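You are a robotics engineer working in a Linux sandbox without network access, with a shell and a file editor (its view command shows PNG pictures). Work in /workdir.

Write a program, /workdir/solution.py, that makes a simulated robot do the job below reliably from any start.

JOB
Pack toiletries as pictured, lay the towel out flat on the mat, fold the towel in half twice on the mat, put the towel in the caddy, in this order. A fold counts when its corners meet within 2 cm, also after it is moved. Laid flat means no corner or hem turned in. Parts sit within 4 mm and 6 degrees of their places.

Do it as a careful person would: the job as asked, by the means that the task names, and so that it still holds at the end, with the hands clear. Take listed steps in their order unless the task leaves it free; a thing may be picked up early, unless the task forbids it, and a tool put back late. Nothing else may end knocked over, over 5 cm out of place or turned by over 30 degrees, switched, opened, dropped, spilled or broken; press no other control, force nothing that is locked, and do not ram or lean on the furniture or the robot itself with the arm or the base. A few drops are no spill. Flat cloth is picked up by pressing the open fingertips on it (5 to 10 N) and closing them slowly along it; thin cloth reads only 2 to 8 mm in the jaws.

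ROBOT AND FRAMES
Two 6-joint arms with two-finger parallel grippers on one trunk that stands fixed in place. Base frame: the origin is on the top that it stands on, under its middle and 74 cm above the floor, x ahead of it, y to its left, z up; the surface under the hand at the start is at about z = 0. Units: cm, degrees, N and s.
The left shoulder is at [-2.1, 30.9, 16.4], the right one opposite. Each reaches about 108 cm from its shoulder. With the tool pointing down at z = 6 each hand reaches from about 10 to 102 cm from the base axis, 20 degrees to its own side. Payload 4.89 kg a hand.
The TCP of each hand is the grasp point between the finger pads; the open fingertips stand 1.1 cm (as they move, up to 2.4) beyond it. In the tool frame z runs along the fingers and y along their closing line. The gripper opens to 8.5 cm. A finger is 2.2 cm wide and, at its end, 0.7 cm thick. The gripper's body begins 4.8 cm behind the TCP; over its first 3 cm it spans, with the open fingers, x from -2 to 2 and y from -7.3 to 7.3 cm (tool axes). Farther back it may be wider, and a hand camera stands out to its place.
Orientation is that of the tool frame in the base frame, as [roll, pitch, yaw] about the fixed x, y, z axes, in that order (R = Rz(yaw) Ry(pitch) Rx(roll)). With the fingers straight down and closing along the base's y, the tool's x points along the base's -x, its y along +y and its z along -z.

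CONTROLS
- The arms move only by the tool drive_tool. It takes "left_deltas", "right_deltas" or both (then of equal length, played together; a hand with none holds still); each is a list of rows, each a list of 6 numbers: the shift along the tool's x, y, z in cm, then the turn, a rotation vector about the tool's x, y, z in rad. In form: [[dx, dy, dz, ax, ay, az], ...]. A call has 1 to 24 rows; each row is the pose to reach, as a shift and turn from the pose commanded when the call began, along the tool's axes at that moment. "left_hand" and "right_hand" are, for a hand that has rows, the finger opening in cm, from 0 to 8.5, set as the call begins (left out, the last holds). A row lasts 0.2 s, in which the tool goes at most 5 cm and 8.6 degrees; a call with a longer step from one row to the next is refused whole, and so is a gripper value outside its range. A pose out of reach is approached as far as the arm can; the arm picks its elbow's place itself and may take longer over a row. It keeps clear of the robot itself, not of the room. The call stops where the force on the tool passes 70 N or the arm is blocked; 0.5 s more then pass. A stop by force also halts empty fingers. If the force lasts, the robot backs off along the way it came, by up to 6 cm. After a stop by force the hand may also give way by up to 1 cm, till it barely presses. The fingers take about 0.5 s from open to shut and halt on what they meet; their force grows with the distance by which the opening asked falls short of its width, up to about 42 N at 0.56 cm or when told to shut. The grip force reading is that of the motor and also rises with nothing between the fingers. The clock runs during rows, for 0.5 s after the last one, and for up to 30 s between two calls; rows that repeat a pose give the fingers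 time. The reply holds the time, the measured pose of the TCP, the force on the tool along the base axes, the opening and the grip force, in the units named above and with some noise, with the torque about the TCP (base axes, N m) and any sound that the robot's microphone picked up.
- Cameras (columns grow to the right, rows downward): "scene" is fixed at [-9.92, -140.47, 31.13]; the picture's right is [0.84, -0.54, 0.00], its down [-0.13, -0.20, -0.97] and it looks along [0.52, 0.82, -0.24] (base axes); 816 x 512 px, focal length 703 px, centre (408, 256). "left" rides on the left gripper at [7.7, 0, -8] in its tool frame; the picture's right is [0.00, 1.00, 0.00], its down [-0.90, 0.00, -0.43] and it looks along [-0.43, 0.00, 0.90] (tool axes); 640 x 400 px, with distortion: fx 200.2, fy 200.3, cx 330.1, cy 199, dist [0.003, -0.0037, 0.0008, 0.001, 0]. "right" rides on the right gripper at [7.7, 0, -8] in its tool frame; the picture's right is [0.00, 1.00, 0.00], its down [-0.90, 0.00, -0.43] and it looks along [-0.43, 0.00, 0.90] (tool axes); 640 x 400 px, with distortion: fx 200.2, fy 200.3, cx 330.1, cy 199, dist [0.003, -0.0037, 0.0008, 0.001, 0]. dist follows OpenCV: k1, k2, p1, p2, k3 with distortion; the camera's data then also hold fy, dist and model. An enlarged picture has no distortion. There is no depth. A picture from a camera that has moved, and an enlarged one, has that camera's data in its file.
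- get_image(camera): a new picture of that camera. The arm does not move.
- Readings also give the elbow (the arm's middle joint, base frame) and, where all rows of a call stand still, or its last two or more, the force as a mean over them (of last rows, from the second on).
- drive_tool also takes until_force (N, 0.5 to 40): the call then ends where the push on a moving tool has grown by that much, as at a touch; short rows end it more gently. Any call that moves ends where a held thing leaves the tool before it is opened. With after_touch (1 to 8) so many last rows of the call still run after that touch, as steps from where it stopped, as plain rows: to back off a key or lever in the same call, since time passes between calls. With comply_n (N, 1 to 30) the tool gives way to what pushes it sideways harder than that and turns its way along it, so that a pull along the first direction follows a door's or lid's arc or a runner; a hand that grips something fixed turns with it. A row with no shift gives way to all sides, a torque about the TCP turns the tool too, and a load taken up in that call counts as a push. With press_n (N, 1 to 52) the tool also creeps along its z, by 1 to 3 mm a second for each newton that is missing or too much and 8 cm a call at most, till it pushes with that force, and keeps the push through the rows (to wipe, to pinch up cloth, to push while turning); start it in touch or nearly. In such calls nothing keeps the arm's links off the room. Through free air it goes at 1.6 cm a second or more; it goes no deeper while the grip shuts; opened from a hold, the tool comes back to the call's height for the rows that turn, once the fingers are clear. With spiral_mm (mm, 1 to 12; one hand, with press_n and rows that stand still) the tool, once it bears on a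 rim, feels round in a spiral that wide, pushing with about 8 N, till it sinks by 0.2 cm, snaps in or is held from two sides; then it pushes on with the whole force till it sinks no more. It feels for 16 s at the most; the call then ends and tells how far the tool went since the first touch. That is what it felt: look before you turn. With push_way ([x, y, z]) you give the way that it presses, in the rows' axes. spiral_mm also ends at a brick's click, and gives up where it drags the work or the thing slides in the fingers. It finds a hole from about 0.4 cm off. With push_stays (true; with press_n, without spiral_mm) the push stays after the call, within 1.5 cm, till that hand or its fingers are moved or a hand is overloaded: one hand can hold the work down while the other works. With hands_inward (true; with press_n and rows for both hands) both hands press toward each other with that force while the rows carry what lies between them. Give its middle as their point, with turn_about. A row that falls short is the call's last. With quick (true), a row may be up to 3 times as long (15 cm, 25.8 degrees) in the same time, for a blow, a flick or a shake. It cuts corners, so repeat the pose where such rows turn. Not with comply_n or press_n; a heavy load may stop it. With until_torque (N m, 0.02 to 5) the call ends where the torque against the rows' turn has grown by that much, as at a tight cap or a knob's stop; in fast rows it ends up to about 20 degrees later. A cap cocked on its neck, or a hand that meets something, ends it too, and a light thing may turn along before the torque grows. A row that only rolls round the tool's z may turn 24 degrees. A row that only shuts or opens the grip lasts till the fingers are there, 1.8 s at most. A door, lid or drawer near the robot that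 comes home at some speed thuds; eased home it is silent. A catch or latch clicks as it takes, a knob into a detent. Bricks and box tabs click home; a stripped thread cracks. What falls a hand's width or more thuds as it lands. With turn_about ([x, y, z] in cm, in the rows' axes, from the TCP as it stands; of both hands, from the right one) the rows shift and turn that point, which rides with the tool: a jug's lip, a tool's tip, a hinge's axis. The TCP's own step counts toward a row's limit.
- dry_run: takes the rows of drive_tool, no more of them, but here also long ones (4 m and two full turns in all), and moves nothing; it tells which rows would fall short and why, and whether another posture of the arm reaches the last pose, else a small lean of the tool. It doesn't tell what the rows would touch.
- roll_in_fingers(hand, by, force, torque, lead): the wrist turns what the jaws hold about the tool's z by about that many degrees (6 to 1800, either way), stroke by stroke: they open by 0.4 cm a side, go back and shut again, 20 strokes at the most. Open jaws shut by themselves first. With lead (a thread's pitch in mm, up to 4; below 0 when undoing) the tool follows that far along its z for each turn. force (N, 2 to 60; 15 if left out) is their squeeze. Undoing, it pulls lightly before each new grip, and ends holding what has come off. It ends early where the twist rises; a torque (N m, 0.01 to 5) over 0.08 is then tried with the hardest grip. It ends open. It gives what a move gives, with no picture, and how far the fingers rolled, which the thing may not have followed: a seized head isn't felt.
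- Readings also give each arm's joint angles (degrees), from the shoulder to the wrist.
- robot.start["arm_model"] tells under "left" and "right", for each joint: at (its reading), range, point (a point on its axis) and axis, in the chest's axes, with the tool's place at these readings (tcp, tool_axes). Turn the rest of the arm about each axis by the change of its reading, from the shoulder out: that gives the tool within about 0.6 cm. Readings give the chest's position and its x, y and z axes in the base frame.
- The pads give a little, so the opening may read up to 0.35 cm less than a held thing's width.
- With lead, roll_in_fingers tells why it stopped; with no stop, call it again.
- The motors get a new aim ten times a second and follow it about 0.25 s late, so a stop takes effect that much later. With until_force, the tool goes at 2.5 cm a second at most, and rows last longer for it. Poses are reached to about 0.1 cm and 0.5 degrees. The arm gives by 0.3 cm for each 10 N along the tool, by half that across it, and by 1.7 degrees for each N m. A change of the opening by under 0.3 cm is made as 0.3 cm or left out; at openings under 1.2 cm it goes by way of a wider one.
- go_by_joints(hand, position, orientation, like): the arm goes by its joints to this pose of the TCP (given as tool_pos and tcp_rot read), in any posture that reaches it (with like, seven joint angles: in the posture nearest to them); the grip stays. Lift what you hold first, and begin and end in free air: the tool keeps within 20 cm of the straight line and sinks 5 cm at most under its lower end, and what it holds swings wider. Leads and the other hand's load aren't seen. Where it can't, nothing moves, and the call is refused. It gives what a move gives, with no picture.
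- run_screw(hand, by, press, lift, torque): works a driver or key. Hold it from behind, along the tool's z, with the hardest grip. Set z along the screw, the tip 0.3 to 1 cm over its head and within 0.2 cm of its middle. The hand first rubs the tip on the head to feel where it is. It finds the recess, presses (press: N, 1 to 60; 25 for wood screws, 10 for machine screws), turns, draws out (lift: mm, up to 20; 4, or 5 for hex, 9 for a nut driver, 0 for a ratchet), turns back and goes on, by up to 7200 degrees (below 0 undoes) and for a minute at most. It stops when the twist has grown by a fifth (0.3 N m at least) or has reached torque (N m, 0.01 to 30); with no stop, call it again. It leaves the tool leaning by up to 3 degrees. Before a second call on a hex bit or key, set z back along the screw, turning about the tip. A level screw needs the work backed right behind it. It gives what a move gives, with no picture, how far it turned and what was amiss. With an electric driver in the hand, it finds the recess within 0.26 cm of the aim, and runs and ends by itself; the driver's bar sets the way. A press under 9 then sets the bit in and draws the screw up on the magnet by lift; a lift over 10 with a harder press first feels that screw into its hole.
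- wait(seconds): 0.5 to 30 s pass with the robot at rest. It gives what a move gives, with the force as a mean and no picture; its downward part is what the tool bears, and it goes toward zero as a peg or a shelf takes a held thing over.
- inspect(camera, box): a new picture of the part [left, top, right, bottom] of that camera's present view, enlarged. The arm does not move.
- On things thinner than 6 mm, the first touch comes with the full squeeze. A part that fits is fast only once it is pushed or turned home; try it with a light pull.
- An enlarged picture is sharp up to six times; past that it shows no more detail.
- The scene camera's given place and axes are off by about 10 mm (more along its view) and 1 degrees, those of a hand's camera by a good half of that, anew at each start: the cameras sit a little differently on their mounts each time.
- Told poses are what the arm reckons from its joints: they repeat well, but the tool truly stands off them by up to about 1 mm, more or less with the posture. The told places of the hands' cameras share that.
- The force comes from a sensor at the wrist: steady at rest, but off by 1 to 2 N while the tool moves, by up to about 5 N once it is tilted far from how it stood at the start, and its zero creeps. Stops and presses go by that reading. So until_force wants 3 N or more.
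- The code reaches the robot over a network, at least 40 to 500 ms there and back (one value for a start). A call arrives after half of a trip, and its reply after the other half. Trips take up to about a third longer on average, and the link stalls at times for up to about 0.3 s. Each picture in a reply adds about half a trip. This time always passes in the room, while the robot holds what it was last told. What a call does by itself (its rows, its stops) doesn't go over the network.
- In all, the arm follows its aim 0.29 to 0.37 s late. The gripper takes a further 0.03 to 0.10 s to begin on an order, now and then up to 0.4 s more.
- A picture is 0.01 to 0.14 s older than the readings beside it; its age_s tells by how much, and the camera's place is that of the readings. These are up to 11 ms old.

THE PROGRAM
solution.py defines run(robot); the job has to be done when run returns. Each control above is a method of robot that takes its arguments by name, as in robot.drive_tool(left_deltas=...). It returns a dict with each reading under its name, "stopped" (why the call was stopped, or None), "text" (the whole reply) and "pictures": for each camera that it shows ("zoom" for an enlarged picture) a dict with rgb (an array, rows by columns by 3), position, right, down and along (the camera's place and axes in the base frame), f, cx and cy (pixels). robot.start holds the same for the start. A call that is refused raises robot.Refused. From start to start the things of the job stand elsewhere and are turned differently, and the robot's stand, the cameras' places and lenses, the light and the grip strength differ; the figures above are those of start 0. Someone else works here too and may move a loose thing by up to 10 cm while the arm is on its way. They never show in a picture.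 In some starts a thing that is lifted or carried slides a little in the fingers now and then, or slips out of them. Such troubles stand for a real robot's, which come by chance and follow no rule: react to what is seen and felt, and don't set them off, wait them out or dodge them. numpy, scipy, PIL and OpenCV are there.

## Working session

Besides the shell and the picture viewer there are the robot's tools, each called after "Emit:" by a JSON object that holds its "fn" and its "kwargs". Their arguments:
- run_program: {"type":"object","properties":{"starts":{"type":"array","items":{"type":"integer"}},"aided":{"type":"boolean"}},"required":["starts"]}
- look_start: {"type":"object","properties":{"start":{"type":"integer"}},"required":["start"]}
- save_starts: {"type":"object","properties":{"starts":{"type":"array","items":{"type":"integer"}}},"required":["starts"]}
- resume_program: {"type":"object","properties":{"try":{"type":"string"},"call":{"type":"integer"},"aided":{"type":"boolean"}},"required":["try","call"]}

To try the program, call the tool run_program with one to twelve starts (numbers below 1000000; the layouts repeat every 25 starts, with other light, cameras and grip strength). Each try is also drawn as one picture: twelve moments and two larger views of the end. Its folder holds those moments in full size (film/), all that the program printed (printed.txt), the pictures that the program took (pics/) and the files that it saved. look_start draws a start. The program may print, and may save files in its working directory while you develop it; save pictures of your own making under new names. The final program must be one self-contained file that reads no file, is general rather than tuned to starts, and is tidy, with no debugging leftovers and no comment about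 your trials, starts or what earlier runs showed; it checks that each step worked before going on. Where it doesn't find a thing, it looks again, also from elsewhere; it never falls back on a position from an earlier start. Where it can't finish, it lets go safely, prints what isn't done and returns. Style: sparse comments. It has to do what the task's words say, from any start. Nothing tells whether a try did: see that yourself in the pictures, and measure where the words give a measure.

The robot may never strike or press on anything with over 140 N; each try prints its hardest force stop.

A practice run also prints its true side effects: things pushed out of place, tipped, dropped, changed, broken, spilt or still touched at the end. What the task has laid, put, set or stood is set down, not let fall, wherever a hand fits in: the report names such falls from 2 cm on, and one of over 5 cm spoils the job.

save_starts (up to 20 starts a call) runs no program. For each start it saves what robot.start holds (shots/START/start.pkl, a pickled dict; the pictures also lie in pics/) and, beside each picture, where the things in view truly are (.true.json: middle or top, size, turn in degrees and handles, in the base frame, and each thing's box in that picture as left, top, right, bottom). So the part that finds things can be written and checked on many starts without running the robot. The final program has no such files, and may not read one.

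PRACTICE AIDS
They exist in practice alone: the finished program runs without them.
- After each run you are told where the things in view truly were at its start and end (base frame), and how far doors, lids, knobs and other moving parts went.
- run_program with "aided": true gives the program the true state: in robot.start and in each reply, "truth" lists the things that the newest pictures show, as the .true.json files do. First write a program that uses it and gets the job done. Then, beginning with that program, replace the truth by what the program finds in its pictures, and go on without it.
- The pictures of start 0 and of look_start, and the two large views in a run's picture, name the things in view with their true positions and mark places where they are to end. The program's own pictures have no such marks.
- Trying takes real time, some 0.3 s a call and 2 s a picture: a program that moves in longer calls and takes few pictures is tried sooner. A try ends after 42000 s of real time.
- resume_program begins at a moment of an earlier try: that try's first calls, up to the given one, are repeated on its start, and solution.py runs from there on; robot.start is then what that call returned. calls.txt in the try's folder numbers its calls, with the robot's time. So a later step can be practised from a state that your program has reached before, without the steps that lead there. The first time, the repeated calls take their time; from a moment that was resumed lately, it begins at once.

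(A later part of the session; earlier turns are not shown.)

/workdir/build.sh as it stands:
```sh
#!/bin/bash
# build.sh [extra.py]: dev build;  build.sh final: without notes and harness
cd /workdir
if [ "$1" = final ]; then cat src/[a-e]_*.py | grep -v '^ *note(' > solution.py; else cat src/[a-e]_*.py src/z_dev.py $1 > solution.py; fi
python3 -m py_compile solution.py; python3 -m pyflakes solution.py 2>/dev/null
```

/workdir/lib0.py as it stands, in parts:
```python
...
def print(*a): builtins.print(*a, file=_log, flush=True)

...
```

Emit:
{"fn": "run_program", "kwargs": {"starts": [301,304,306,308,310,311,312,314], "aided": true}}

```text
start 301: the program ran to its end; ended at 551 s after 291 calls; force stops 0; side effects: none; picture: runs/131_start301/film.png
truly, at the start (base frame, cm): caddy middle [33.5, -93.0, 1.6], turned -91.0 degrees; soap dish middle [27.1, -69.8, 1.3], turned -86.0 degrees; pink soap middle [35.5, -69.3, 1.6], turned -81.0 degrees; travel shampoo middle [42.0, -77.0, 5.1], turned 4.0 degrees; soap dish lid middle [43.8, -68.8, 1.5], turned -86.0 degrees; shampoo cap middle [31.0, -77.7, 1.3], turned 94.0 degrees; towel middle [33.3, -21.4, 0.4], its own corners [[19.5, 1.7, 0.7], [19.1, -42.4, 0.4], [46.7, -43.8, 0.4], [46.9, -0.2, 0.3]], 100% lying open; mat top [38.5, -33.0, 0.2], turned -90.0 degrees; caddy top [28.8, -92.9, 0.4], turned -91.0 degrees; mosquito trap middle [47.0, 4.5, 6.8], turned -90.0 degrees; emergency lantern middle [47.3, 16.4, 7.5], turned -90.0 degrees; wifi router middle [48.1, 27.8, 7.3], turned -90.0 degrees; white toiletry tray middle [35.7, -71.8, 0.6], turned -86.0 degrees; green lead middle [32.0, 13.8, 0.2]; charging chart middle [63.9, 39.0, 18.7], turned -90.0 degrees
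truly, at the end (base frame, cm): caddy middle [33.5, -93.2, 1.6], turned -91.0 degrees; soap dish middle [46.3, -89.6, 1.3], turned -92.0 degrees; travel shampoo middle [46.0, -99.2, 5.1], turned -91.0 degrees; soap dish lid middle [46.3, -89.6, 2.6], turned -91.0 degrees; shampoo cap middle [46.0, -99.2, 9.5], turned 92.0 degrees; towel middle [33.3, -21.4, 0.4], its own corners [[19.5, 1.7, 0.7], [19.1, -42.4, 0.4], [46.7, -43.8, 0.4], [46.9, -0.2, 0.3]], 100% lying open; mat top [38.5, -33.0, 0.2], turned -90.0 degrees; caddy top [28.8, -93.1, 0.4], turned -91.0 degrees; caddy leaflet middle [63.8, -81.8, 13.3], turned -92.0 degrees; battery pack middle [47.1, 61.2, 6.9], turned -90.0 degrees; charging chart middle [63.9, 39.0, 18.7], turned -90.0 degrees; white toiletry tray middle [35.7, -71.8, 0.6], turned -86.0 degrees

start 304: the program ran to its end; ended at 431 s after 204 calls; force stops 0; side effects: none; picture: runs/131_start304/film.png
truly, at the start (base frame, cm): caddy middle [35.3, -51.2, 1.6], turned -92.0 degrees; soap dish middle [31.5, -28.5, 1.3], turned -90.0 degrees; pink soap middle [40.0, -28.5, 1.6], turned -85.0 degrees; travel shampoo middle [46.0, -36.6, 5.1], turned 0.0 degrees; soap dish lid middle [48.3, -28.5, 1.5], turned -90.0 degrees; shampoo cap middle [35.0, -36.6, 1.3], turned 90.0 degrees; towel middle [33.2, 20.2, 0.4], its own corners [[20.4, 43.8, 0.5], [18.2, -0.3, 0.4], [45.7, -2.5, 0.4], [47.0, 40.6, 0.1]], 100% lying open; mat top [38.5, 7.0, 0.2], turned -90.0 degrees; caddy top [30.6, -51.0, 0.4], turned -92.0 degrees; caddy leaflet middle [64.6, -42.0, 13.3], turned -90.0 degrees; white toiletry tray middle [40.0, -31.0, 0.6], turned -90.0 degrees
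truly, at the end (base frame, cm): caddy middle [35.4, -51.2, 1.6], turned -92.0 degrees; soap dish middle [48.3, -47.9, 1.3], turned -92.0 degrees; pink soap middle [48.5, -48.1, 2.0], turned -93.0 degrees; travel shampoo middle [47.9, -57.5, 5.1], turned -93.0 degrees; soap dish lid middle [48.3, -47.9, 2.6], turned -92.0 degrees; shampoo cap middle [47.9, -57.5, 9.5], turned 88.0 degrees; towel middle [33.2, 20.2, 0.4], its own corners [[20.4, 43.8, 0.5], [18.2, -0.3, 0.4], [45.7, -2.5, 0.4], [47.0, 40.6, 0.1]], 100% lying open; mat top [38.5, 7.0, 0.2], turned -90.0 degrees; caddy top [30.7, -51.0, 0.4], turned -92.0 degrees; caddy leaflet middle [64.6, -42.0, 13.3], turned -90.0 degrees; emergency lantern middle [47.3, 56.4, 7.5], turned -90.0 degrees; mosquito trap middle [46.8, 44.6, 6.9], turned -91.0 degrees; wifi router middle [48.1, 67.8, 7.3], turned -90.0 degrees; green lead middle [32.0, 53.8, 0.2]; white toiletry tray middle [40.0, -31.0, 0.6], turned -90.0 degrees; charging chart middle [63.8, 79.0, 18.7], turned -90.0 degrees

start 306: the program ran to its end; ended at 367 s after 200 calls; force stops 0; side effects: none; picture: runs/131_start306/film.png
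truly, at the start (base frame, cm): caddy middle [34.5, -92.2, 1.6], turned -89.0 degrees; soap dish middle [30.7, -69.4, 1.3], turned -89.0 degrees; pink soap middle [39.2, -69.3, 1.6], turned -84.0 degrees; travel shampoo middle [45.3, -77.4, 5.1], turned 1.0 degrees; soap dish lid middle [47.5, -69.3, 1.5], turned -89.0 degrees; shampoo cap middle [34.3, -77.5, 1.3], turned 91.0 degrees; towel middle [34.6, -21.3, 0.4], its own corners [[21.6, 2.2, 1.0], [19.6, -41.8, 0.4], [47.1, -44.2, 0.4], [49.1, -0.2, 0.3]], 100% lying open; mat top [38.5, -33.0, 0.2], turned -90.0 degrees; caddy top [29.8, -92.3, 0.4], turned -89.0 degrees; mosquito trap middle [47.0, 4.5, 6.8], turned -90.0 degrees; emergency lantern middle [47.3, 16.4, 7.5], turned -90.0 degrees; white toiletry tray middle [39.2, -71.8, 0.6], turned -89.0 degrees; green lead middle [32.0, 13.8, 0.2]; yellow lead middle [22.5, 10.3, 0.2]
truly, at the end (base frame, cm): caddy middle [33.1, -90.7, 1.6], turned -88.0 degrees; soap dish middle [45.6, -86.3, 1.3], turned -89.0 degrees; pink soap middle [45.6, -86.4, 2.0], turned -90.0 degrees; travel shampoo middle [46.0, -96.0, 5.1], turned -88.0 degrees; soap dish lid middle [45.6, -86.3, 2.6], turned -89.0 degrees; shampoo cap middle [46.0, -96.0, 9.5], turned 93.0 degrees; towel middle [34.6, -21.3, 0.4], its own corners [[21.6, 2.2, 1.0], [19.6, -41.8, 0.4], [47.1, -44.2, 0.4], [49.1, -0.2, 0.3]], 100% lying open; mat top [38.5, -33.0, 0.2], turned -90.0 degrees; caddy top [28.4, -90.9, 0.4], turned -88.0 degrees; caddy leaflet middle [64.6, -82.0, 13.3], turned -90.0 degrees; battery pack middle [47.1, 61.2, 6.9], turned -90.0 degrees; white toiletry tray middle [39.2, -71.8, 0.6], turned -89.0 degrees; charging chart middle [63.9, 39.0, 18.7], turned -90.0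 degrees

start 308: the program ran to its end; ended at 463 s after 240 calls; force stops 0; side effects: none; picture: runs/131_start308/film.png
truly, at the start (base frame, cm): caddy middle [31.1, -61.9, 1.6], turned -94.0 degrees; soap dish middle [31.5, -38.5, 1.3], turned -90.0 degrees; pink soap middle [40.0, -38.5, 1.6], turned -85.0 degrees; travel shampoo middle [46.0, -46.6, 5.1], turned 0.0 degrees; soap dish lid middle [48.3, -38.5, 1.5], turned -90.0 degrees; shampoo cap middle [35.0, -46.6, 1.3], turned 90.0 degrees; towel middle [37.8, 10.8, 0.5], its own corners [[23.0, 33.2, 1.0], [25.0, -10.7, 0.4], [52.3, -10.6, 0.4], [48.9, 29.9, 1.5]], 99% lying open; mat top [38.5, -3.0, 0.2], turned -90.0 degrees; caddy top [26.4, -61.5, 0.4], turned -94.0 degrees; mosquito trap middle [47.0, 34.5, 6.8], turned -90.0 degrees
truly, at the end (base frame, cm): caddy middle [31.1, -61.9, 1.6], turned -95.0 degrees; soap dish middle [44.1, -59.2, 1.3], turned -95.0 degrees; pink soap middle [44.3, -59.4, 2.0], turned -96.0 degrees; travel shampoo middle [43.2, -68.8, 5.1], turned -95.0 degrees; soap dish lid middle [44.1, -59.2, 2.6], turned -95.0 degrees; shampoo cap middle [43.2, -68.8, 9.5], turned 85.0 degrees; towel middle [37.8, 10.8, 0.5], its own corners [[23.0, 33.2, 1.0], [25.0, -10.7, 0.4], [52.3, -10.6, 0.4], [48.9, 29.9, 1.5]], 99% lying open; mat top [38.5, -3.0, 0.2], turned -90.0 degrees; caddy top [26.4, -61.5, 0.4], turned -95.0 degrees; caddy leaflet middle [64.6, -52.0, 13.3], turned -90.0 degrees; emergency lantern middle [47.3, 46.4, 7.5], turned -90.0 degrees; wifi router middle [48.1, 57.8, 7.3], turned -90.0 degrees; charging chart middle [63.8, 69.0, 18.7], turned -90.0 degrees; green small plug middle [34.2, 58.5, 0.5], turned 0.0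 degrees; green wide plug middle [29.8, 58.7, 0.5], turned 0.0 degrees; green lead middle [32.0, 43.8, 0.2]

start 310: the program ran to its end; ended at 301 s after 151 calls; force stops 0; side effects: none; picture: runs/131_start310/film.png
truly, at the start (base frame, cm): caddy middle [33.9, -93.4, 1.6], turned -89.0 degrees; soap dish middle [32.1, -69.2, 1.3], turned -90.0 degrees; pink soap middle [40.6, -69.3, 1.6], turned -85.0 degrees; travel shampoo middle [46.6, -77.4, 5.1], turned 0.0 degrees; soap dish lid middle [48.9, -69.3, 1.5], turned -90.0 degrees; shampoo cap middle [35.6, -77.4, 1.3], turned 90.0 degrees; towel middle [31.8, -20.9, 0.4], its own corners [[19.0, 2.7, 0.6], [16.7, -41.3, 0.4], [44.2, -43.8, 0.4], [46.3, -0.2, 0.3]], 100% lying open; mat top [38.5, -33.0, 0.2], turned -90.0 degrees; caddy top [29.2, -93.5, 0.4], turned -89.0 degrees; mosquito trap middle [47.0, 4.5, 6.8], turned -90.0 degrees; emergency lantern middle [47.3, 16.4, 7.5], turned -90.0 degrees; green lead middle [32.0, 13.8, 0.2]; wifi router middle [48.1, 27.8, 7.3], turned -90.0 degrees; white toiletry tray middle [40.6, -71.8, 0.6], turned -90.0 degrees; yellow lead middle [22.5, 10.3, 0.2]; green small plug middle [34.2, 28.5, 0.5], turned 0.0 degrees
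truly, at the end (base frame, cm): caddy middle [33.9, -93.5, 1.6], turned -89.0 degrees; soap dish middle [46.6, -89.4, 1.3], turned -89.0 degrees; travel shampoo middle [46.7, -99.1, 5.1], turned -89.0 degrees; soap dish lid middle [46.6, -89.4, 2.6], turned -89.0 degrees; shampoo cap middle [46.7, -99.1, 9.5], turned 92.0 degrees; towel middle [31.8, -20.9, 0.4], its own corners [[19.0, 2.7, 0.6], [16.7, -41.3, 0.4], [44.2, -43.8, 0.4], [46.3, -0.2, 0.3]], 100% lying open; mat top [38.5, -33.0, 0.2], turned -90.0 degrees; caddy top [29.2, -93.5, 0.4], turned -89.0 degrees; caddy leaflet middle [64.6, -82.0, 13.3], turned -90.0 degrees; charging chart middle [63.9, 39.0, 18.7], turned -90.0 degrees; white toiletry tray middle [40.6, -71.8, 0.6], turned -90.0 degrees

start 311: the program ran to its end; ended at 234 s after 127 calls; force stops 0; side effects: none; picture: runs/131_start311/film.png
truly, at the start (base frame, cm): caddy middle [36.2, -42.0, 1.6], turned -91.0 degrees; soap dish middle [31.5, -18.5, 1.3], turned -90.0 degrees; pink soap middle [40.0, -18.5, 1.6], turned -85.0 degrees; travel shampoo middle [46.0, -26.6, 5.1], turned 0.0 degrees; soap dish lid middle [48.3, -18.5, 1.5], turned -90.0 degrees; shampoo cap middle [35.0, -26.6, 1.3], turned 90.0 degrees; towel middle [39.2, 30.2, 0.4], its own corners [[28.8, 53.8, 0.6], [22.9, 10.6, 0.4], [50.3, 6.9, 0.4], [54.8, 50.3, 0.9]], 100% lying open; mat top [38.5, 17.0, 0.2], turned -90.0 degrees; caddy top [31.5, -41.9, 0.4], turned -91.0 degrees; caddy leaflet middle [64.6, -32.0, 13.3], turned -90.0 degrees; white toiletry tray middle [40.0, -21.0, 0.6], turned -90.0 degrees
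truly, at the end (base frame, cm): caddy middle [36.2, -42.0, 1.6], turned -91.0 degrees; soap dish middle [49.0, -38.4, 1.3], turned -91.0 degrees; pink soap middle [49.0, -38.4, 2.0], turned -93.0 degrees; travel shampoo middle [48.9, -47.9, 5.1], turned -91.0 degrees; soap dish lid middle [49.0, -38.4, 2.6], turned -91.0 degrees; shampoo cap middle [48.9, -47.9, 9.5], turned 81.0 degrees; towel middle [39.2, 30.2, 0.4], its own corners [[28.8, 53.8, 0.6], [22.9, 10.6, 0.4], [50.3, 6.9, 0.4], [54.8, 50.3, 0.9]], 100% lying open; mat top [38.5, 17.0, 0.2], turned -90.0 degrees; caddy top [31.5, -41.9, 0.4], turned -91.0 degrees; caddy leaflet middle [64.6, -32.0, 13.3], turned -90.0 degrees; mosquito trap middle [47.1, 55.1, 6.9], turned -90.0 degrees; green lead middle [32.0, 63.8, 0.2]; yellow lead middle [22.5, 60.3, 0.2]; white toiletry tray middle [40.0, -21.0, 0.6], turned -90.0 degrees

start 312: the program ran to its end; ended at 397 s after 214 calls; force stops 0; side effects: none; picture: runs/131_start312/film.png
truly, at the start (base frame, cm): caddy middle [36.4, -41.8, 1.6], turned -87.0 degrees; soap dish middle [30.2, -18.6, 1.3], turned -90.0 degrees; pink soap middle [38.7, -18.6, 1.6], turned -85.0 degrees; travel shampoo middle [44.7, -26.7, 5.1], turned 0.0 degrees; soap dish lid middle [47.0, -18.6, 1.5], turned -90.0 degrees; shampoo cap middle [33.7, -26.7, 1.3], turned 90.0 degrees; towel middle [33.6, 30.9, 0.4], its own corners [[20.7, 54.5, 0.3], [18.6, 10.4, 0.4], [46.0, 8.0, 0.4], [47.7, 51.7, 0.2]], 100% lying open; mat top [38.5, 17.0, 0.2], turned -90.0 degrees; caddy top [31.7, -42.0, 0.4], turned -87.0 degrees; caddy leaflet middle [64.6, -32.0, 13.3], turned -90.0 degrees; white toiletry tray middle [38.7, -21.1, 0.6],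 turned -90.0 degrees
truly, at the end (base frame, cm): caddy middle [36.4, -41.9, 1.6], turned -88.0 degrees; soap dish middle [49.0, -37.4, 1.3], turned -88.0 degrees; pink soap middle [49.0, -37.2, 2.0], turned -87.0 degrees; travel shampoo middle [49.4, -47.1, 5.1], turned -88.0 degrees; soap dish lid middle [49.0, -37.4, 2.6], turned -88.0 degrees; shampoo cap middle [49.4, -47.1, 9.5], turned 92.0 degrees; towel middle [33.6, 30.9, 0.4], its own corners [[20.7, 54.5, 0.3], [18.6, 10.4, 0.4], [46.0, 8.0, 0.4], [47.7, 51.7, 0.2]], 100% lying open; mat top [38.5, 17.0, 0.2], turned -90.0 degrees; caddy top [31.7, -42.1, 0.4], turned -88.0 degrees; caddy leaflet middle [64.6, -32.0, 13.3], turned -90.0 degrees; mosquito trap middle [46.2, 55.7, 6.9], turned -93.0 degrees; emergency lantern middle [47.3, 66.4, 7.5], turned -90.0 degrees; green lead middle [32.0, 63.8, 0.2]; yellow lead middle [22.5, 60.3, 0.2]; white toiletry tray middle [38.7, -21.1, 0.6], turned -90.0 degrees; wifi router middle [48.1, 77.8, 7.3], turned -90.0 degrees

start 314: the program ran to its end; ended at 234 s after 137 calls; force stops 0; side effects: none; picture: runs/131_start314/film.png
truly, at the start (base frame, cm): caddy middle [33.2, -91.1, 1.6], turned -89.0 degrees; soap dish middle [31.5, -68.5, 1.3], turned -90.0 degrees; pink soap middle [40.0, -68.5, 1.6], turned -85.0 degrees; travel shampoo middle [46.0, -76.6, 5.1], turned 0.0 degrees; soap dish lid middle [48.3, -68.5, 1.5], turned -90.0 degrees; shampoo cap middle [35.0, -76.6, 1.3], turned 90.0 degrees; towel middle [33.8, -19.8, 0.4], its own corners [[23.7, 5.0, 0.8], [16.6, -38.5, 0.3], [43.6, -44.0, 0.4], [50.4, -0.5, 0.3]], 100% lying open; mat top [38.5, -33.0, 0.2], turned -90.0 degrees; caddy top [28.5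, -91.2, 0.4], turned -89.0 degrees; mosquito trap middle [47.0, 4.5, 6.8], turned -90.0 degrees; emergency lantern middle [47.3, 16.4, 7.5], turned -90.0 degrees; green lead middle [32.0, 13.8, 0.2]; wifi router middle [48.1, 27.8, 7.3], turned -90.0 degrees; white toiletry tray middle [40.0, -71.0, 0.6], turned -90.0 degrees; green small plug middle [34.2, 28.5, 0.5], turned 0.0 degrees
truly, at the end (base frame, cm): caddy middle [33.2, -91.1, 1.6], turned -89.0 degrees; soap dish middle [45.9, -87.0, 1.3], turned -89.0 degrees; travel shampoo middle [46.1, -96.5, 5.1], turned -89.0 degrees; soap dish lid middle [45.9, -87.0, 2.6], turned -89.0 degrees; shampoo cap middle [46.1, -96.5, 9.5], turned 107.0 degrees; towel middle [33.8, -19.8, 0.4], its own corners [[23.7, 5.0, 0.8], [16.6, -38.5, 0.3], [43.6, -44.0, 0.4], [50.4, -0.5, 0.3]], 100% lying open; mat top [38.5, -33.0, 0.2], turned -90.0 degrees; caddy top [28.5, -91.3, 0.4], turned -89.0 degrees; caddy leaflet middle [64.9, -82.5, 13.3], turned -90.0 degrees; charging chart middle [63.9, 39.0, 18.7], turned -90.0 degrees; white toiletry tray middle [40.0, -71.0, 0.6], turned -90.0 degrees
```

```bash
cd /workdir && python3 s2.py 131 | cut -c1-330; ./build.sh final; grep -n "note(\|REL\|where()\|CAPFIT\|pickle\|open(" solution.py; awk 'length>120{print FILENAME": "FNR}' solution.py; python3 - <<'EOF'
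import ast,re,collections
s=open('/workdir/solution.py').read(); t=ast.parse(s)
names=[n.name for n in ast.walk(t) if isinstance(n,(ast.FunctionDef,ast.ClassDef))]+[x.id for n in ast.walk(t) if isinstance(n,ast.Assign) for x in n.targets if isinstance(x,ast.Name)]
print([n for n in set(names) if len(re.findall(r'\b'+n+r'\b',s))<2], len(s.split('\n')))
EOF
cp solution.py tmp/final_132.py; cp -r src tmp/src_132; tail -30 solution.py
```

```text
301: [soap dish h3.6] SB@25:_drop SB@36:pack SB@47:pack [soap h2.0] SB@64:_drop SB@75:pack [dish lid h2.7] SB@93:_drop SB@106:pack SB@119:pack SB@137:pack [bottle in bay] SB@171:_drop SB@185:pack SB@199:pack STOP@212 SB@212:carry SB@226:pack SB@240:pack
304: [soap dish h2.5] SB@25:_drop SB@36:pack [soap h3.4] SB@53:_drop [dish lid h3.0] SB@71:_drop SB@90:pack SB@109:pack SB@131:pack [shampoo h2.5] SB@171:_drop
306: [soap dish h4.1] SB@25:_drop SB@36:pack [soap h3.7] SB@53:_drop [dish lid h2.7] SB@71:_drop SB@82:pack [shampoo h3.4] SB@105:_drop SB@121:pack SB@135:pack SB@149:pack
308: [soap dish h2.1] SB@25:_drop SB@36:pack [soap h2.4] SB@53:_drop [dish lid h3.0] SB@71:_drop SB@82:pack SB@93:pack SB@107:pack [bottle in bay] SB@147:_drop SB@161:pack SB@175:pack SB@189:pack
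310: [soap dish h2.4] SB@25:_drop SB@36:pack [soap h2.7] SB@53:_drop [dish lid h2.9] SB@71:_drop SB@82:pack STOP@100 SB@100:carry
311: [soap dish h3.2] SB@25:_drop [soap h3.3] SB@42:_drop [dish lid h2.5] SB@60:_drop SB@71:pack [shampoo h2.8] SB@94:_drop
312: STOP@21 SB@21:carry SB@35:pack [soap h3.1] SB@71:_drop [dish lid h2.6] SB@89:_drop SB@100:pack [bottle in bay] SB@121:_drop SB@135:pack SB@149:pack SB@163:pack
314: [soap dish h3.0] SB@25:_drop [soap h3.1] SB@42:_drop [dish lid h2.2] SB@60:_drop SB@71:pack SB@82:pack [shampoo h3.0] SB@104:_drop
[] 1399
        way = [pose for a, b in zip(stops, stops[1:]) for pose in line(a, b, 1.4)]
        return arm.move(*(arm.within_reach(lower_tip(pose, 12, 8.5, max(0, lean - 2 * row)))
                          for row, pose in enumerate(way)), step=1.7)


# ---------------------------------------------------------------- the job

def withdraw(arm):
    """Sets down what the hand may still hold and takes the hand clear."""
    if arm.is_holding():
        arm.put_down()
    arm.rise(max(1, 28 - arm.pose[2, 3]), step=2)


def run(robot):
    rig = Rig(robot)
    packer = Packer(rig.right)
    to_do = "packing the toiletries; laying out, folding and stowing the towel"
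    try:
        rig.drive({arm: arm.path(tool(*arm.pose[:2, 3], 38)) for arm in (rig.left, rig.right)})
        rig.left.travel(tool(36, 55, 40))
        packer.run()
        to_do = "laying out, folding and stowing the towel"
        Folder(rig, packer).run()
        to_do = "packing the toiletries"
        packer.check()
    except (Unfinished, robot.Refused) as reason:
        print(f"Not done: {to_do} ({reason}).")
    for arm in (rig.right, rig.left):
        withdraw(arm)
```

Emit:
{"fn": "run_program", "kwargs": {"starts": [600,601,602,603,604,605,606,607,608,609,610,611]}}

```text
start 600: the program ran to its end; ended at 459 s after 211 calls; force stops 0; side effects: none; picture: runs/132_start600/film.png
truly, at the start (base frame, cm): caddy middle [29.4, -91.4, 1.6], turned -90.0 degrees; soap dish middle [29.2, -68.5, 1.3], turned -92.0 degrees; pink soap middle [37.7, -68.8, 1.6], turned -87.0 degrees; travel shampoo middle [43.5, -77.0, 5.1], turned -2.0 degrees; soap dish lid middle [46.0, -69.0, 1.5], turned -92.0 degrees; shampoo cap middle [32.5, -76.7, 1.3], turned 88.0 degrees; towel middle [33.1, -20.3, 0.4], its own corners [[21.3, 3.8, 0.3], [17.3, -40.1, 0.5], [44.6, -43.6, 0.4], [48.3, -0.3, 0.3]], 100% lying open; mat top [38.5, -33.0, 0.2], turned -90.0 degrees; caddy top [24.7, -91.4, 0.4], turned -90.0 degrees; mosquito trap middle [47.0, 4.5, 6.8], turned -90.0 degrees; emergency lantern middle [47.3, 16.4, 7.5], turned -90.0 degrees; green lead middle [32.0, 13.8, 0.2]; white toiletry tray middle [37.7, -71.3, 0.6], turned -92.0 degrees; yellow lead middle [22.5, 10.3, 0.2]; wifi router middle [48.1, 27.8, 7.3], turned -90.0 degrees
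truly, at the end (base frame, cm): caddy middle [29.3, -91.5, 1.6], turned -90.0 degrees; soap dish middle [42.1, -87.8, 1.3], turned -90.0 degrees; pink soap middle [42.0, -87.9, 2.0], turned -91.0 degrees; travel shampoo middle [41.9, -97.4, 5.1], turned -90.0 degrees; soap dish lid middle [42.1, -87.8, 2.6], turned -90.0 degrees; shampoo cap middle [41.9, -97.4, 9.5], turned 79.0 degrees; towel middle [24.6, -92.3, 1.6], its own corners [[15.2, -85.2, 2.4], [15.0, -85.7, 0.7], [14.8, -85.4, 1.3], [14.1, -85.7, 1.8]], 27% lying open; mat top [38.5, -33.0, 0.2], turned -90.0 degrees; caddy top [24.6, -91.5, 0.4], turned -90.0 degrees; charging chart middle [63.9, 39.0, 18.7], turned -90.0 degrees; battery pack middle [47.1, 61.2, 6.9], turned -90.0 degrees; wifi router middle [48.1, 27.8, 7.3], turned -90.0 degrees; caddy leaflet middle [64.6, -82.0, 13.3], turned -90.0 degrees; green small plug middle [34.2, 28.5, 0.5], turned 0.0 degrees; green wide plug middle [29.8, 28.7, 0.5], turned 0.0 degrees; yellow small plug middle [24.7, 24.2, 0.6], turned 0.0 degrees

start 601: the program ran to its end; ended at 450 s after 218 calls; force stops 0; side effects: none; picture: runs/132_start601/film.png
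truly, at the start (base frame, cm): caddy middle [33.5, -93.0, 1.6], turned -91.0 degrees; soap dish middle [27.1, -69.8, 1.3], turned -86.0 degrees; pink soap middle [35.5, -69.3, 1.6], turned -81.0 degrees; travel shampoo middle [42.0, -77.0, 5.1], turned 4.0 degrees; soap dish lid middle [43.8, -68.8, 1.5], turned -86.0 degrees; shampoo cap middle [31.0, -77.7, 1.3], turned 94.0 degrees; towel middle [33.3, -21.4, 0.4], its own corners [[19.5, 1.7, 0.7], [19.1, -42.4, 0.4], [46.7, -43.8, 0.4], [46.9, -0.2, 0.3]], 100% lying open; mat top [38.5, -33.0, 0.2], turned -90.0 degrees; caddy top [28.8, -92.9, 0.4], turned -91.0 degrees; mosquito trap middle [47.0, 4.5, 6.8], turned -90.0 degrees; white toiletry tray middle [35.7, -71.8, 0.6], turned -86.0 degrees; emergency lantern middle [47.3, 16.4, 7.5], turned -90.0 degrees; green lead middle [32.0, 13.8, 0.2]
truly, at the end (base frame, cm): caddy middle [33.7, -93.1, 1.6], turned -92.0 degrees; soap dish middle [46.5, -89.7, 1.3], turned -92.0 degrees; pink soap middle [46.5, -89.8, 2.0], turned -92.0 degrees; travel shampoo middle [46.2, -99.2, 5.1], turned -92.0 degrees; soap dish lid middle [46.5, -89.7, 2.6], turned -92.0 degrees; shampoo cap middle [46.2, -99.2, 9.5], turned 95.0 degrees; towel middle [28.9, -94.0, 1.6], its own corners [[19.6, -86.6, 2.2], [19.3, -87.1, 0.7], [18.5, -86.9, 1.3], [18.7, -87.4, 1.8]], 28% lying open; mat top [38.5, -33.0, 0.2], turned -90.0 degrees; caddy top [29.0, -93.0, 0.4], turned -92.0 degrees; charging chart middle [63.9, 39.0, 18.7], turned -90.0 degrees; battery pack middle [47.1, 61.2, 6.9], turned -90.0 degrees; caddy leaflet middle [63.8, -81.8, 13.3], turned -92.0 degrees; wifi router middle [48.1, 27.8, 7.3], turned -90.0 degrees; green small plug middle [34.2, 28.5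, 0.5], turned 0.0 degrees; green wide plug middle [29.8, 28.7, 0.5], turned 0.0 degrees; yellow small plug middle [24.7, 24.2, 0.6], turned 0.0 degrees

start 602: the program ran to its end; ended at 480 s after 233 calls; force stops 0; side effects: none; picture: runs/132_start602/film.png
truly, at the start (base frame, cm): caddy middle [32.4, -62.6, 1.6], turned -88.0 degrees; soap dish middle [29.8, -39.4, 1.3], turned -90.0 degrees; pink soap middle [38.3, -39.4, 1.6], turned -85.0 degrees; travel shampoo middle [44.3, -47.5, 5.1], turned 0.0 degrees; soap dish lid middle [46.6, -39.4, 1.5], turned -90.0 degrees; shampoo cap middle [33.3, -47.5, 1.3], turned 90.0 degrees; towel middle [38.0, 10.5, 0.4], its own corners [[29.3, 35.7, 0.7], [20.0, -7.4, 0.4], [46.8, -14.0, 0.4], [54.9, 29.1, 1.0]], 100% lying open; mat top [38.5, -3.0, 0.2], turned -90.0 degrees; caddy top [27.7, -62.7, 0.4], turned -88.0 degrees
truly, at the end (base frame, cm): caddy middle [32.5, -62.6, 1.6], turned -88.0 degrees; soap dish middle [45.1, -58.3, 1.3], turned -88.0 degrees; pink soap middle [45.1, -58.4, 2.0], turned -88.0 degrees; travel shampoo middle [45.5, -67.9, 5.1], turned -88.0 degrees; soap dish lid middle [45.1, -58.3, 2.6], turned -88.0 degrees; shampoo cap middle [45.5, -67.9, 9.5], turned 92.0 degrees; towel middle [27.4, -62.4, 1.6], its own corners [[17.6, -55.9, 2.4], [17.1, -56.4, 0.7], [17.1, -56.3, 1.3], [16.4, -56.8, 1.8]], 27% lying open; mat top [38.5, -3.0, 0.2], turned -90.0 degrees; caddy top [27.8, -62.8, 0.4], turned -88.0 degrees; emergency lantern middle [47.3, 46.4, 7.5], turned -90.0 degrees; mosquito trap middle [46.3, 35.0, 6.8], turned -85.0 degrees; wifi router middle [48.1, 57.8, 7.3], turned -90.0 degrees; green lead middle [32.0, 43.8, 0.2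]; caddy leaflet middle [64.6, -52.0, 13.3], turned -90.0 degrees; green small plug middle [34.2, 58.5, 0.5], turned 0.0 degrees; light switch rocker middle [73.5, -85.0, 45.3], turned to 7.0 degrees (shut -7.0, open 7.0)
truly, parts that move: light switch rocker turns from -7 (shut) to 7 (open) degrees: 7 at the start, 7 to 7 on the way, 7 at the end

start 603: the program ran to its end; ended at 419 s after 218 calls; force stops 0; side effects: none; picture: runs/132_start603/film.png
truly, at the start (base frame, cm): caddy middle [36.1, -41.2, 1.6], turned -90.0 degrees; soap dish middle [32.0, -18.7, 1.3], turned -90.0 degrees; pink soap middle [40.5, -18.7, 1.6], turned -85.0 degrees; travel shampoo middle [46.5, -26.8, 5.1], turned 0.0 degrees; soap dish lid middle [48.8, -18.7, 1.5], turned -90.0 degrees; shampoo cap middle [35.5, -26.8, 1.3], turned 90.0 degrees; towel middle [37.9, 29.8, 0.4], its own corners [[21.8, 51.1, 1.0], [26.3, 7.3, 0.4], [53.8, 9.3, 0.4], [48.1, 50.4, 0.3]], 100% lying open; mat top [38.5, 17.0, 0.2], turned -90.0 degrees; caddy top [31.4, -41.2, 0.4], turned -90.0 degrees; caddy leaflet middle [64.6, -32.0, 13.3], turned -90.0 degrees; white toiletry tray middle [40.5, -21.2, 0.6], turned -90.0 degrees
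truly, at the end (base frame, cm): caddy middle [36.2, -41.2, 1.6], turned -90.0 degrees; soap dish middle [49.0, -37.3, 1.3], turned -90.0 degrees; pink soap middle [49.0, -37.4, 2.0], turned -90.0 degrees; travel shampoo middle [49.0, -46.8, 5.1], turned -90.0 degrees; soap dish lid middle [49.0, -37.3, 2.6], turned -90.0 degrees; shampoo cap middle [49.0, -46.8, 9.5], turned 90.0 degrees; towel middle [31.4, -41.4, 1.6], its own corners [[21.5, -34.4, 2.5], [22.1, -34.5, 0.7], [21.8, -34.1, 1.3], [20.9, -34.6, 1.6]], 26% lying open; mat top [38.5, 17.0, 0.2], turned -90.0 degrees; caddy top [31.5, -41.2, 0.4], turned -90.0 degrees; emergency lantern middle [47.3, 66.4, 7.5], turned -90.0 degrees; mosquito trap middle [46.6, 55.2, 6.8], turned -94.0 degrees; caddy leaflet middle [64.6, -32.0, 13.3], turned -90.0 degrees; wifi router middle [48.1, 77.8, 7.3], turned -90.0 degrees; green lead middle [32.0, 63.8, 0.2]; charging chart middle [63.9, 89.0, 18.7], turned -90.0 degrees; white toiletry tray middle [40.5, -21.2, 0.6], turned -90.0 degrees

start 604: the program ran to its end; ended at 549 s after 243 calls; force stops 0; side effects: none; picture: runs/132_start604/film.png
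truly, at the start (base frame, cm): caddy middle [35.3, -51.2, 1.6], turned -92.0 degrees; soap dish middle [31.5, -28.5, 1.3], turned -90.0 degrees; pink soap middle [40.0, -28.5, 1.6], turned -85.0 degrees; travel shampoo middle [46.0, -36.6, 5.1], turned 0.0 degrees; soap dish lid middle [48.3, -28.5, 1.5], turned -90.0 degrees; shampoo cap middle [35.0, -36.6, 1.3], turned 90.0 degrees; towel middle [33.2, 20.2, 0.4], its own corners [[20.4, 43.8, 0.5], [18.2, -0.3, 0.4], [45.7, -2.5, 0.4], [47.0, 40.6, 0.1]], 100% lying open; mat top [38.5, 7.0, 0.2], turned -90.0 degrees; caddy top [30.6, -51.0, 0.4], turned -92.0 degrees; caddy leaflet middle [64.6, -42.0, 13.3], turned -90.0 degrees; white toiletry tray middle [40.0, -31.0, 0.6], turned -90.0 degrees
truly, at the end (base frame, cm): caddy middle [35.3, -51.2, 1.6], turned -92.0 degrees; soap dish middle [48.2, -47.9, 1.3], turned -92.0 degrees; pink soap middle [48.1, -48.0, 2.0], turned -92.0 degrees; travel shampoo middle [47.8, -57.5, 5.1], turned -92.0 degrees; soap dish lid middle [48.2, -47.9, 2.6], turned -92.0 degrees; shampoo cap middle [47.8, -57.5, 9.5], turned 90.0 degrees; towel middle [30.5, -51.1, 1.6], its own corners [[21.0, -43.9, 2.4], [21.6, -43.6, 0.7], [21.0, -43.6, 1.3], [20.3, -44.2, 1.8]], 27% lying open; mat top [38.5, 7.0, 0.2], turned -90.0 degrees; caddy top [30.6, -51.1, 0.4], turned -92.0 degrees; emergency lantern middle [47.3, 56.4, 7.5], turned -90.0 degrees; wifi router middle [48.1, 67.8, 7.3], turned -90.0 degrees; mosquito trap middle [46.8, 44.5, 6.8], turned -91.0 degrees; caddy leaflet middle [64.6, -42.0, 13.3], turned -90.0 degrees; green lead middle [32.0, 53.8, 0.2]; green small plug middle [34.2, 68.5, 0.5], turned 0.0 degrees; yellow lead middle [22.5, 50.3, 0.2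]

start 605: the program ran to its end; ended at 460 s after 226 calls; force stops 0; side effects: none; picture: runs/132_start605/film.png
truly, at the start (base frame, cm): caddy middle [36.5, -41.8, 1.6], turned -90.0 degrees; soap dish middle [31.5, -18.5, 1.3], turned -90.0 degrees; pink soap middle [40.0, -18.5, 1.6], turned -85.0 degrees; travel shampoo middle [46.0, -26.6, 5.1], turned 0.0 degrees; soap dish lid middle [48.3, -18.5, 1.5], turned -90.0 degrees; shampoo cap middle [35.0, -26.6, 1.3], turned 90.0 degrees; towel middle [32.9, 29.8, 0.4], its own corners [[20.5, 53.7, 0.5], [17.4, 9.7, 0.5], [44.8, 6.7, 0.4], [47.3, 49.9, 0.4]], 100% lying open; mat top [38.5, 17.0, 0.2], turned -90.0 degrees; caddy top [31.8, -41.8, 0.4], turned -90.0 degrees; caddy leaflet middle [64.7, -31.9, 13.3], turned -90.0 degrees; white toiletry tray middle [40.0, -21.0, 0.6], turned -90.0 degrees
truly, at the end (base frame, cm): caddy middle [36.6, -41.8, 1.6], turned -90.0 degrees; soap dish middle [49.3, -38.0, 1.3], turned -90.0 degrees; pink soap middle [49.3, -38.0, 2.0], turned -90.0 degrees; travel shampoo middle [49.4, -47.5, 5.1], turned -90.0 degrees; soap dish lid middle [49.3, -38.0, 2.6], turned -90.0 degrees; shampoo cap middle [49.4, -47.5, 9.5], turned 90.0 degrees; towel middle [31.9, -41.6, 1.6], its own corners [[22.5, -34.7, 2.5], [22.2, -34.9, 0.7], [21.9, -34.6, 1.3], [21.1, -35.3, 1.9]], 27% lying open; mat top [38.5, 17.0, 0.2], turned -90.0 degrees; caddy top [31.9, -41.8, 0.4], turned -90.0 degrees; emergency lantern middle [47.3, 66.4, 7.5], turned -90.0 degrees; wifi router middle [48.1, 77.8, 7.3], turned -90.0 degrees; mosquito trap middle [47.0, 54.5, 6.8], turned -90.0 degrees; caddy leaflet middle [64.7, -31.9, 13.3], turned -90.0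 degrees; green lead middle [32.0, 63.8, 0.2]; yellow lead middle [22.5, 60.3, 0.2]; charging chart middle [63.8, 89.0, 18.7], turned -90.0 degrees

start 606: the program ran to its end; ended at 543 s after 216 calls; force stops 0; side effects: none; picture: runs/132_start606/film.png
truly, at the start (base frame, cm): caddy middle [34.5, -92.2, 1.6], turned -89.0 degrees; soap dish middle [30.7, -69.4, 1.3], turned -89.0 degrees; pink soap middle [39.2, -69.3, 1.6], turned -84.0 degrees; travel shampoo middle [45.3, -77.4, 5.1], turned 1.0 degrees; soap dish lid middle [47.5, -69.3, 1.5], turned -89.0 degrees; shampoo cap middle [34.3, -77.5, 1.3], turned 91.0 degrees; towel middle [34.6, -21.3, 0.4], its own corners [[21.6, 2.2, 1.0], [19.6, -41.8, 0.4], [47.1, -44.2, 0.4], [49.1, -0.2, 0.3]], 100% lying open; mat top [38.5, -33.0, 0.2], turned -90.0 degrees; caddy top [29.8, -92.3, 0.4], turned -89.0 degrees; mosquito trap middle [47.0, 4.5, 6.8], turned -90.0 degrees; emergency lantern middle [47.3, 16.4, 7.5], turned -90.0 degrees; green lead middle [32.0, 13.8, 0.2]; wifi router middle [48.1, 27.8, 7.3], turned -90.0 degrees; yellow lead middle [22.5, 10.3, 0.2]; white toiletry tray middle [39.2, -71.8, 0.6], turned -89.0 degrees; green small plug middle [34.2, 28.5, 0.5], turned 0.0 degrees
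truly, at the end (base frame, cm): caddy middle [34.5, -92.3, 1.6], turned -89.0 degrees; soap dish middle [47.2, -88.3, 1.3], turned -89.0 degrees; travel shampoo middle [47.2, -97.9, 5.1], turned -89.0 degrees; soap dish lid middle [47.2, -88.3, 2.6], turned -89.0 degrees; shampoo cap middle [47.2, -97.9, 9.5], turned 91.0 degrees; towel middle [30.1, -92.7, 1.6], its own corners [[20.9, -85.4, 2.6], [21.1, -85.1, 0.7], [20.9, -84.8, 1.5], [19.4, -85.8, 1.8]], 26% lying open; mat top [38.5, -33.0, 0.2], turned -90.0 degrees; caddy top [29.8, -92.3, 0.4], turned -89.0 degrees; charging chart middle [63.9, 39.0, 18.7], turned -90.0 degrees; caddy leaflet middle [64.6, -82.0, 13.3], turned -90.0 degrees; wifi router middle [48.1, 27.8, 7.3], turned -90.0 degrees; green small plug middle [34.2, 28.5, 0.5], turned 0.0 degrees; green wide plug middle [29.8, 28.7, 0.5], turned 0.0 degrees; yellow small plug middle [24.7, 24.2, 0.6], turned 0.0 degrees; emergency lantern middle [47.3, 16.4, 7.5], turned -90.0 degrees; yellow wide plug middle [20.3, 24.2, 0.5], turned 0.0 degrees

start 607: the program ran to its end; ended at 499 s after 252 calls; force stops 0; side effects: none; picture: runs/132_start607/film.png
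truly, at the start (base frame, cm): caddy middle [36.3, -43.6, 1.6], turned -89.0 degrees; soap dish middle [28.3, -19.3, 1.3], turned -95.0 degrees; pink soap middle [36.8, -20.0, 1.6], turned -90.0 degrees; travel shampoo middle [42.1, -28.5, 5.1], turned -5.0 degrees; soap dish lid middle [45.0, -20.6, 1.5], turned -95.0 degrees; shampoo cap middle [31.1, -27.6, 1.3], turned 85.0 degrees; towel middle [36.8, 28.9, 0.4], its own corners [[23.5, 52.1, 1.0], [22.3, 8.1, 0.4], [49.8, 6.3, 0.4], [50.6, 49.8, 0.5]], 100% lying open; mat top [38.5, 17.0, 0.2], turned -90.0 degrees; caddy top [31.6, -43.6, 0.4], turned -89.0 degrees; caddy leaflet middle [64.6, -32.0, 13.3], turned -90.0 degrees; white toiletry tray middle [36.6, -22.5, 0.6], turned -95.0 degrees; mosquito trap middle [47.0, 54.5, 6.8], turned -90.0 degrees
truly, at the end (base frame, cm): caddy middle [38.1, -43.9, 1.6], turned -89.0 degrees; pink soap middle [50.9, -40.0, 2.0], turned -89.0 degrees; travel shampoo middle [51.0, -49.5, 5.1], turned -89.0 degrees; soap dish lid middle [50.9, -40.0, 2.6], turned -89.0 degrees; shampoo cap middle [51.0, -49.5, 9.5], turned 86.0 degrees; towel middle [42.7, -44.4, 3.1], its own corners [[36.1, -36.5, 2.4], [35.4, -36.5, 0.7], [34.7, -36.2, 1.3], [34.7, -37.1, 1.8]], 22% lying open; mat top [38.5, 17.0, 0.2], turned -90.0 degrees; caddy top [33.4, -44.0, 0.4], turned -89.0 degrees; emergency lantern middle [47.3, 66.4, 7.5], turned -90.0 degrees; caddy leaflet middle [65.2, -32.0, 13.3], turned -89.0 degrees; mosquito trap middle [47.0, 54.5, 6.8], turned -90.0 degrees; green lead middle [32.0, 63.8, 0.2]; white toiletry tray middle [36.6, -22.5, 0.6], turned -95.0 degrees; yellow lead middle [22.5, 60.3, 0.2]; charging chart middle [63.9, 89.0, 18.7], turned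 -90.0 degrees
Not done: laying out, folding and stowing the towel (the towel would not go into the caddy).

start 608: the program ran to its end; ended at 456 s after 213 calls; force stops 0; side effects: none; picture: runs/132_start608/film.png
truly, at the start (base frame, cm): caddy middle [31.1, -61.9, 1.6], turned -94.0 degrees; soap dish middle [31.5, -38.5, 1.3], turned -90.0 degrees; pink soap middle [40.0, -38.5, 1.6], turned -85.0 degrees; travel shampoo middle [46.0, -46.6, 5.1], turned 0.0 degrees; soap dish lid middle [48.3, -38.5, 1.5], turned -90.0 degrees; shampoo cap middle [35.0, -46.6, 1.3], turned 90.0 degrees; towel middle [37.8, 10.8, 0.5], its own corners [[23.0, 33.2, 1.0], [25.0, -10.7, 0.4], [52.3, -10.6, 0.4], [48.9, 29.9, 1.5]], 99% lying open; mat top [38.5, -3.0, 0.2], turned -90.0 degrees; caddy top [26.4, -61.5, 0.4], turned -94.0 degrees; white toiletry tray middle [40.0, -41.0, 0.6], turned -90.0 degrees; caddy leaflet middle [64.6, -52.0, 13.3], turned -90.0 degrees
truly, at the end (base frame, cm): caddy middle [31.1, -61.9, 1.6], turned -94.0 degrees; soap dish middle [44.0, -59.0, 1.3], turned -94.0 degrees; pink soap middle [43.9, -59.0, 2.0], turned -94.0 degrees; travel shampoo middle [43.3, -68.4, 5.1], turned -95.0 degrees; soap dish lid middle [44.0, -59.0, 2.6], turned -94.0 degrees; shampoo cap middle [43.3, -68.4, 9.5], turned 85.0 degrees; towel middle [26.7, -61.8, 1.6], its own corners [[17.1, -54.3, 2.4], [17.6, -54.3, 0.7], [17.3, -54.2, 1.3], [16.3, -55.0, 1.9]], 26% lying open; mat top [38.5, -3.0, 0.2], turned -90.0 degrees; caddy top [26.4, -61.5, 0.4], turned -94.0 degrees; emergency lantern middle [47.3, 46.4, 7.5], turned -90.0 degrees; mosquito trap middle [47.0, 34.5, 6.8], turned -90.0 degrees; green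 lead middle [32.0, 43.8, 0.2]; yellow lead middle [22.5, 40.3, 0.2]; caddy leaflet middle [64.6, -52.0, 13.3], turned -90.0 degrees; charging chart middle [63.8, 69.0, 18.7], turned -90.0 degrees; white toiletry tray middle [40.0, -41.0, 0.6], turned -90.0 degrees

start 609: the program ran to its end; ended at 549 s after 246 calls; force stops 0; side effects: none; picture: runs/132_start609/film.png
truly, at the start (base frame, cm): caddy middle [33.4, -92.8, 1.6], turned -93.0 degrees; soap dish middle [28.5, -68.5, 1.3], turned -91.0 degrees; pink soap middle [37.0, -68.7, 1.6], turned -86.0 degrees; travel shampoo middle [42.8, -76.9, 5.1], turned -1.0 degrees; soap dish lid middle [45.3, -68.9, 1.5], turned -91.0 degrees; shampoo cap middle [31.8, -76.7, 1.3], turned 89.0 degrees; towel middle [42.1, -21.4, 0.4], its own corners [[27.9, 1.2, 0.3], [28.6, -43.0, 0.4], [56.2, -43.2, 0.4], [54.9, 0.8, 0.8]], 100% lying open; mat top [38.5, -33.0, 0.2], turned -90.0 degrees; caddy top [28.7, -92.5, 0.4], turned -93.0 degrees; mosquito trap middle [46.7, 4.7, 6.8], turned -93.0 degrees; emergency lantern middle [47.3, 16.4, 7.5], turned -90.0 degrees; green lead middle [32.0, 13.8, 0.2]; wifi router middle [48.1, 27.8, 7.3], turned -90.0 degrees; white toiletry tray middle [37.0, -71.2, 0.6], turned -91.0 degrees; green small plug middle [34.2, 28.5, 0.5], turned 0.0 degrees; green wide plug middle [29.8, 28.7, 0.5], turned 0.0 degrees
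truly, at the end (base frame, cm): caddy middle [33.4, -92.8, 1.6], turned -94.0 degrees; soap dish middle [46.4, -89.8, 1.3], turned -94.0 degrees; travel shampoo middle [45.7, -99.4, 5.1], turned -94.0 degrees; soap dish lid middle [46.4, -89.8, 2.6], turned -94.0 degrees; shampoo cap middle [45.7, -99.4, 9.5], turned 74.0 degrees; towel middle [29.3, -93.5, 1.6], its own corners [[20.1, -85.7, 2.2], [20.2, -86.3, 0.7], [19.8, -86.0, 1.3], [19.3, -86.3, 1.7]], 27% lying open; mat top [38.5, -33.0, 0.2], turned -90.0 degrees; caddy top [28.7, -92.6, 0.4], turned -94.0 degrees; charging chart middle [63.9, 39.0, 18.7], turned -90.0 degrees; battery pack middle [47.1, 61.2, 6.9], turned -90.0 degrees; wifi router middle [48.1, 27.8, 7.3], turned -90.0 degrees; caddy leaflet middle [64.3, -81.9, 13.3], turned -90.0 degrees; green small plug middle [34.2, 28.5, 0.5], turned 0.0 degrees; green wide plug middle [29.8, 28.7, 0.5], turned 0.0 degrees; emergency lantern middle [47.3, 16.4, 7.5], turned -90.0 degrees; yellow wide plug middle [20.3, 24.2, 0.5], turned 0.0 degrees

start 610: the program ran to its end; ended at 476 s after 218 calls; force stops 0; side effects: none; picture: runs/132_start610/film.png
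truly, at the start (base frame, cm): caddy middle [33.9, -93.4, 1.6], turned -89.0 degrees; soap dish middle [32.1, -69.2, 1.3], turned -90.0 degrees; pink soap middle [40.6, -69.3, 1.6], turned -85.0 degrees; travel shampoo middle [46.6, -77.4, 5.1], turned 0.0 degrees; soap dish lid middle [48.9, -69.3, 1.5], turned -90.0 degrees; shampoo cap middle [35.6, -77.4, 1.3], turned 90.0 degrees; towel middle [31.8, -20.9, 0.4], its own corners [[19.0, 2.7, 0.6], [16.7, -41.3, 0.4], [44.2, -43.8, 0.4], [46.3, -0.2, 0.3]], 100% lying open; mat top [38.5, -33.0, 0.2], turned -90.0 degrees; caddy top [29.2, -93.5, 0.4], turned -89.0 degrees; mosquito trap middle [47.0, 4.5, 6.8], turned -90.0 degrees; emergency lantern middle [47.3, 16.4, 7.5], turned -90.0 degrees; green lead middle [32.0, 13.8, 0.2]; white toiletry tray middle [40.6, -71.8, 0.6], turned -90.0 degrees; yellow lead middle [22.5, 10.3, 0.2]; wifi router middle [48.1, 27.8, 7.3], turned -90.0 degrees; yellow small plug middle [24.7, 24.2, 0.6], turned 0.0 degrees
truly, at the end (base frame, cm): caddy middle [34.1, -93.5, 1.6], turned -90.0 degrees; soap dish middle [46.7, -89.6, 1.3], turned -90.0 degrees; pink soap middle [46.8, -89.8, 2.0], turned -91.0 degrees; travel shampoo middle [46.8, -99.3, 5.1], turned -90.0 degrees; soap dish lid middle [46.7, -89.6, 2.6], turned -90.0 degrees; shampoo cap middle [46.8, -99.3, 9.5], turned 90.0 degrees; towel middle [29.5, -94.7, 1.6], its own corners [[20.5, -87.5, 2.4], [20.2, -87.8, 0.7], [19.7, -87.6, 1.3], [19.4, -87.6, 1.8]], 27% lying open; mat top [38.5, -33.0, 0.2], turned -90.0 degrees; caddy top [29.4, -93.6, 0.4], turned -90.0 degrees; charging chart middle [63.9, 39.0, 18.7], turned -90.0 degrees; battery pack middle [47.1, 61.2, 6.9], turned -90.0 degrees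; caddy leaflet middle [64.6, -82.0, 13.3], turned -90.0 degrees; wifi router middle [48.1, 27.8, 7.3], turned -90.0 degrees; green small plug middle [34.2, 28.5, 0.5], turned 0.0 degrees; green wide plug middle [29.8, 28.7, 0.5], turned 0.0 degrees; yellow small plug middle [24.7, 24.2, 0.6], turned 0.0 degrees

start 611: the program ran to its end; ended at 490 s after 220 calls; force stops 0; side effects: none; picture: runs/132_start611/film.png
truly, at the start (base frame, cm): caddy middle [36.2, -42.0, 1.6], turned -91.0 degrees; soap dish middle [31.5, -18.5, 1.3], turned -90.0 degrees; pink soap middle [40.0, -18.5, 1.6], turned -85.0 degrees; travel shampoo middle [46.0, -26.6, 5.1], turned 0.0 degrees; soap dish lid middle [48.3, -18.5, 1.5], turned -90.0 degrees; shampoo cap middle [35.0, -26.6, 1.3], turned 90.0 degrees; towel middle [39.2, 30.2, 0.4], its own corners [[28.8, 53.8, 0.6], [22.9, 10.6, 0.4], [50.3, 6.9, 0.4], [54.8, 50.3, 0.9]], 100% lying open; mat top [38.5, 17.0, 0.2], turned -90.0 degrees; caddy top [31.5, -41.9, 0.4], turned -91.0 degrees; caddy leaflet middle [64.6, -32.0, 13.3], turned -90.0 degrees; white toiletry tray middle [40.0, -21.0, 0.6], turned -90.0 degrees
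truly, at the end (base frame, cm): caddy middle [36.4, -42.0, 1.6], turned -91.0 degrees; soap dish middle [49.2, -38.4, 1.3], turned -91.0 degrees; pink soap middle [49.1, -38.4, 2.0], turned -91.0 degrees; travel shampoo middle [49.0, -48.0, 5.1], turned -91.0 degrees; soap dish lid middle [49.2, -38.4, 2.6], turned -91.0 degrees; shampoo cap middle [49.0, -48.0, 9.5], turned 89.0 degrees; towel middle [31.3, -42.7, 1.6], its own corners [[21.5, -35.4, 2.3], [21.7, -35.8, 0.7], [21.4, -35.6, 1.3], [21.0, -36.2, 1.8]], 27% lying open; mat top [38.5, 17.0, 0.2], turned -90.0 degrees; caddy top [31.7, -41.9, 0.4], turned -91.0 degrees; emergency lantern middle [47.3, 66.4, 7.5], turned -90.0 degrees; mosquito trap middle [47.1, 54.8, 6.8], turned -90.0 degrees; caddy leaflet middle [64.6, -32.0, 13.3], turned -90.0 degrees; green lead middle [32.0, 63.8, 0.2]; green small plug middle [34.2, 78.5, 0.5], turned 0.0 degrees; charging chart middle [63.9, 89.0, 18.7], turned -90.0 degrees; white toiletry tray middle [40.0, -21.0, 0.6], turned -90.0 degrees
```

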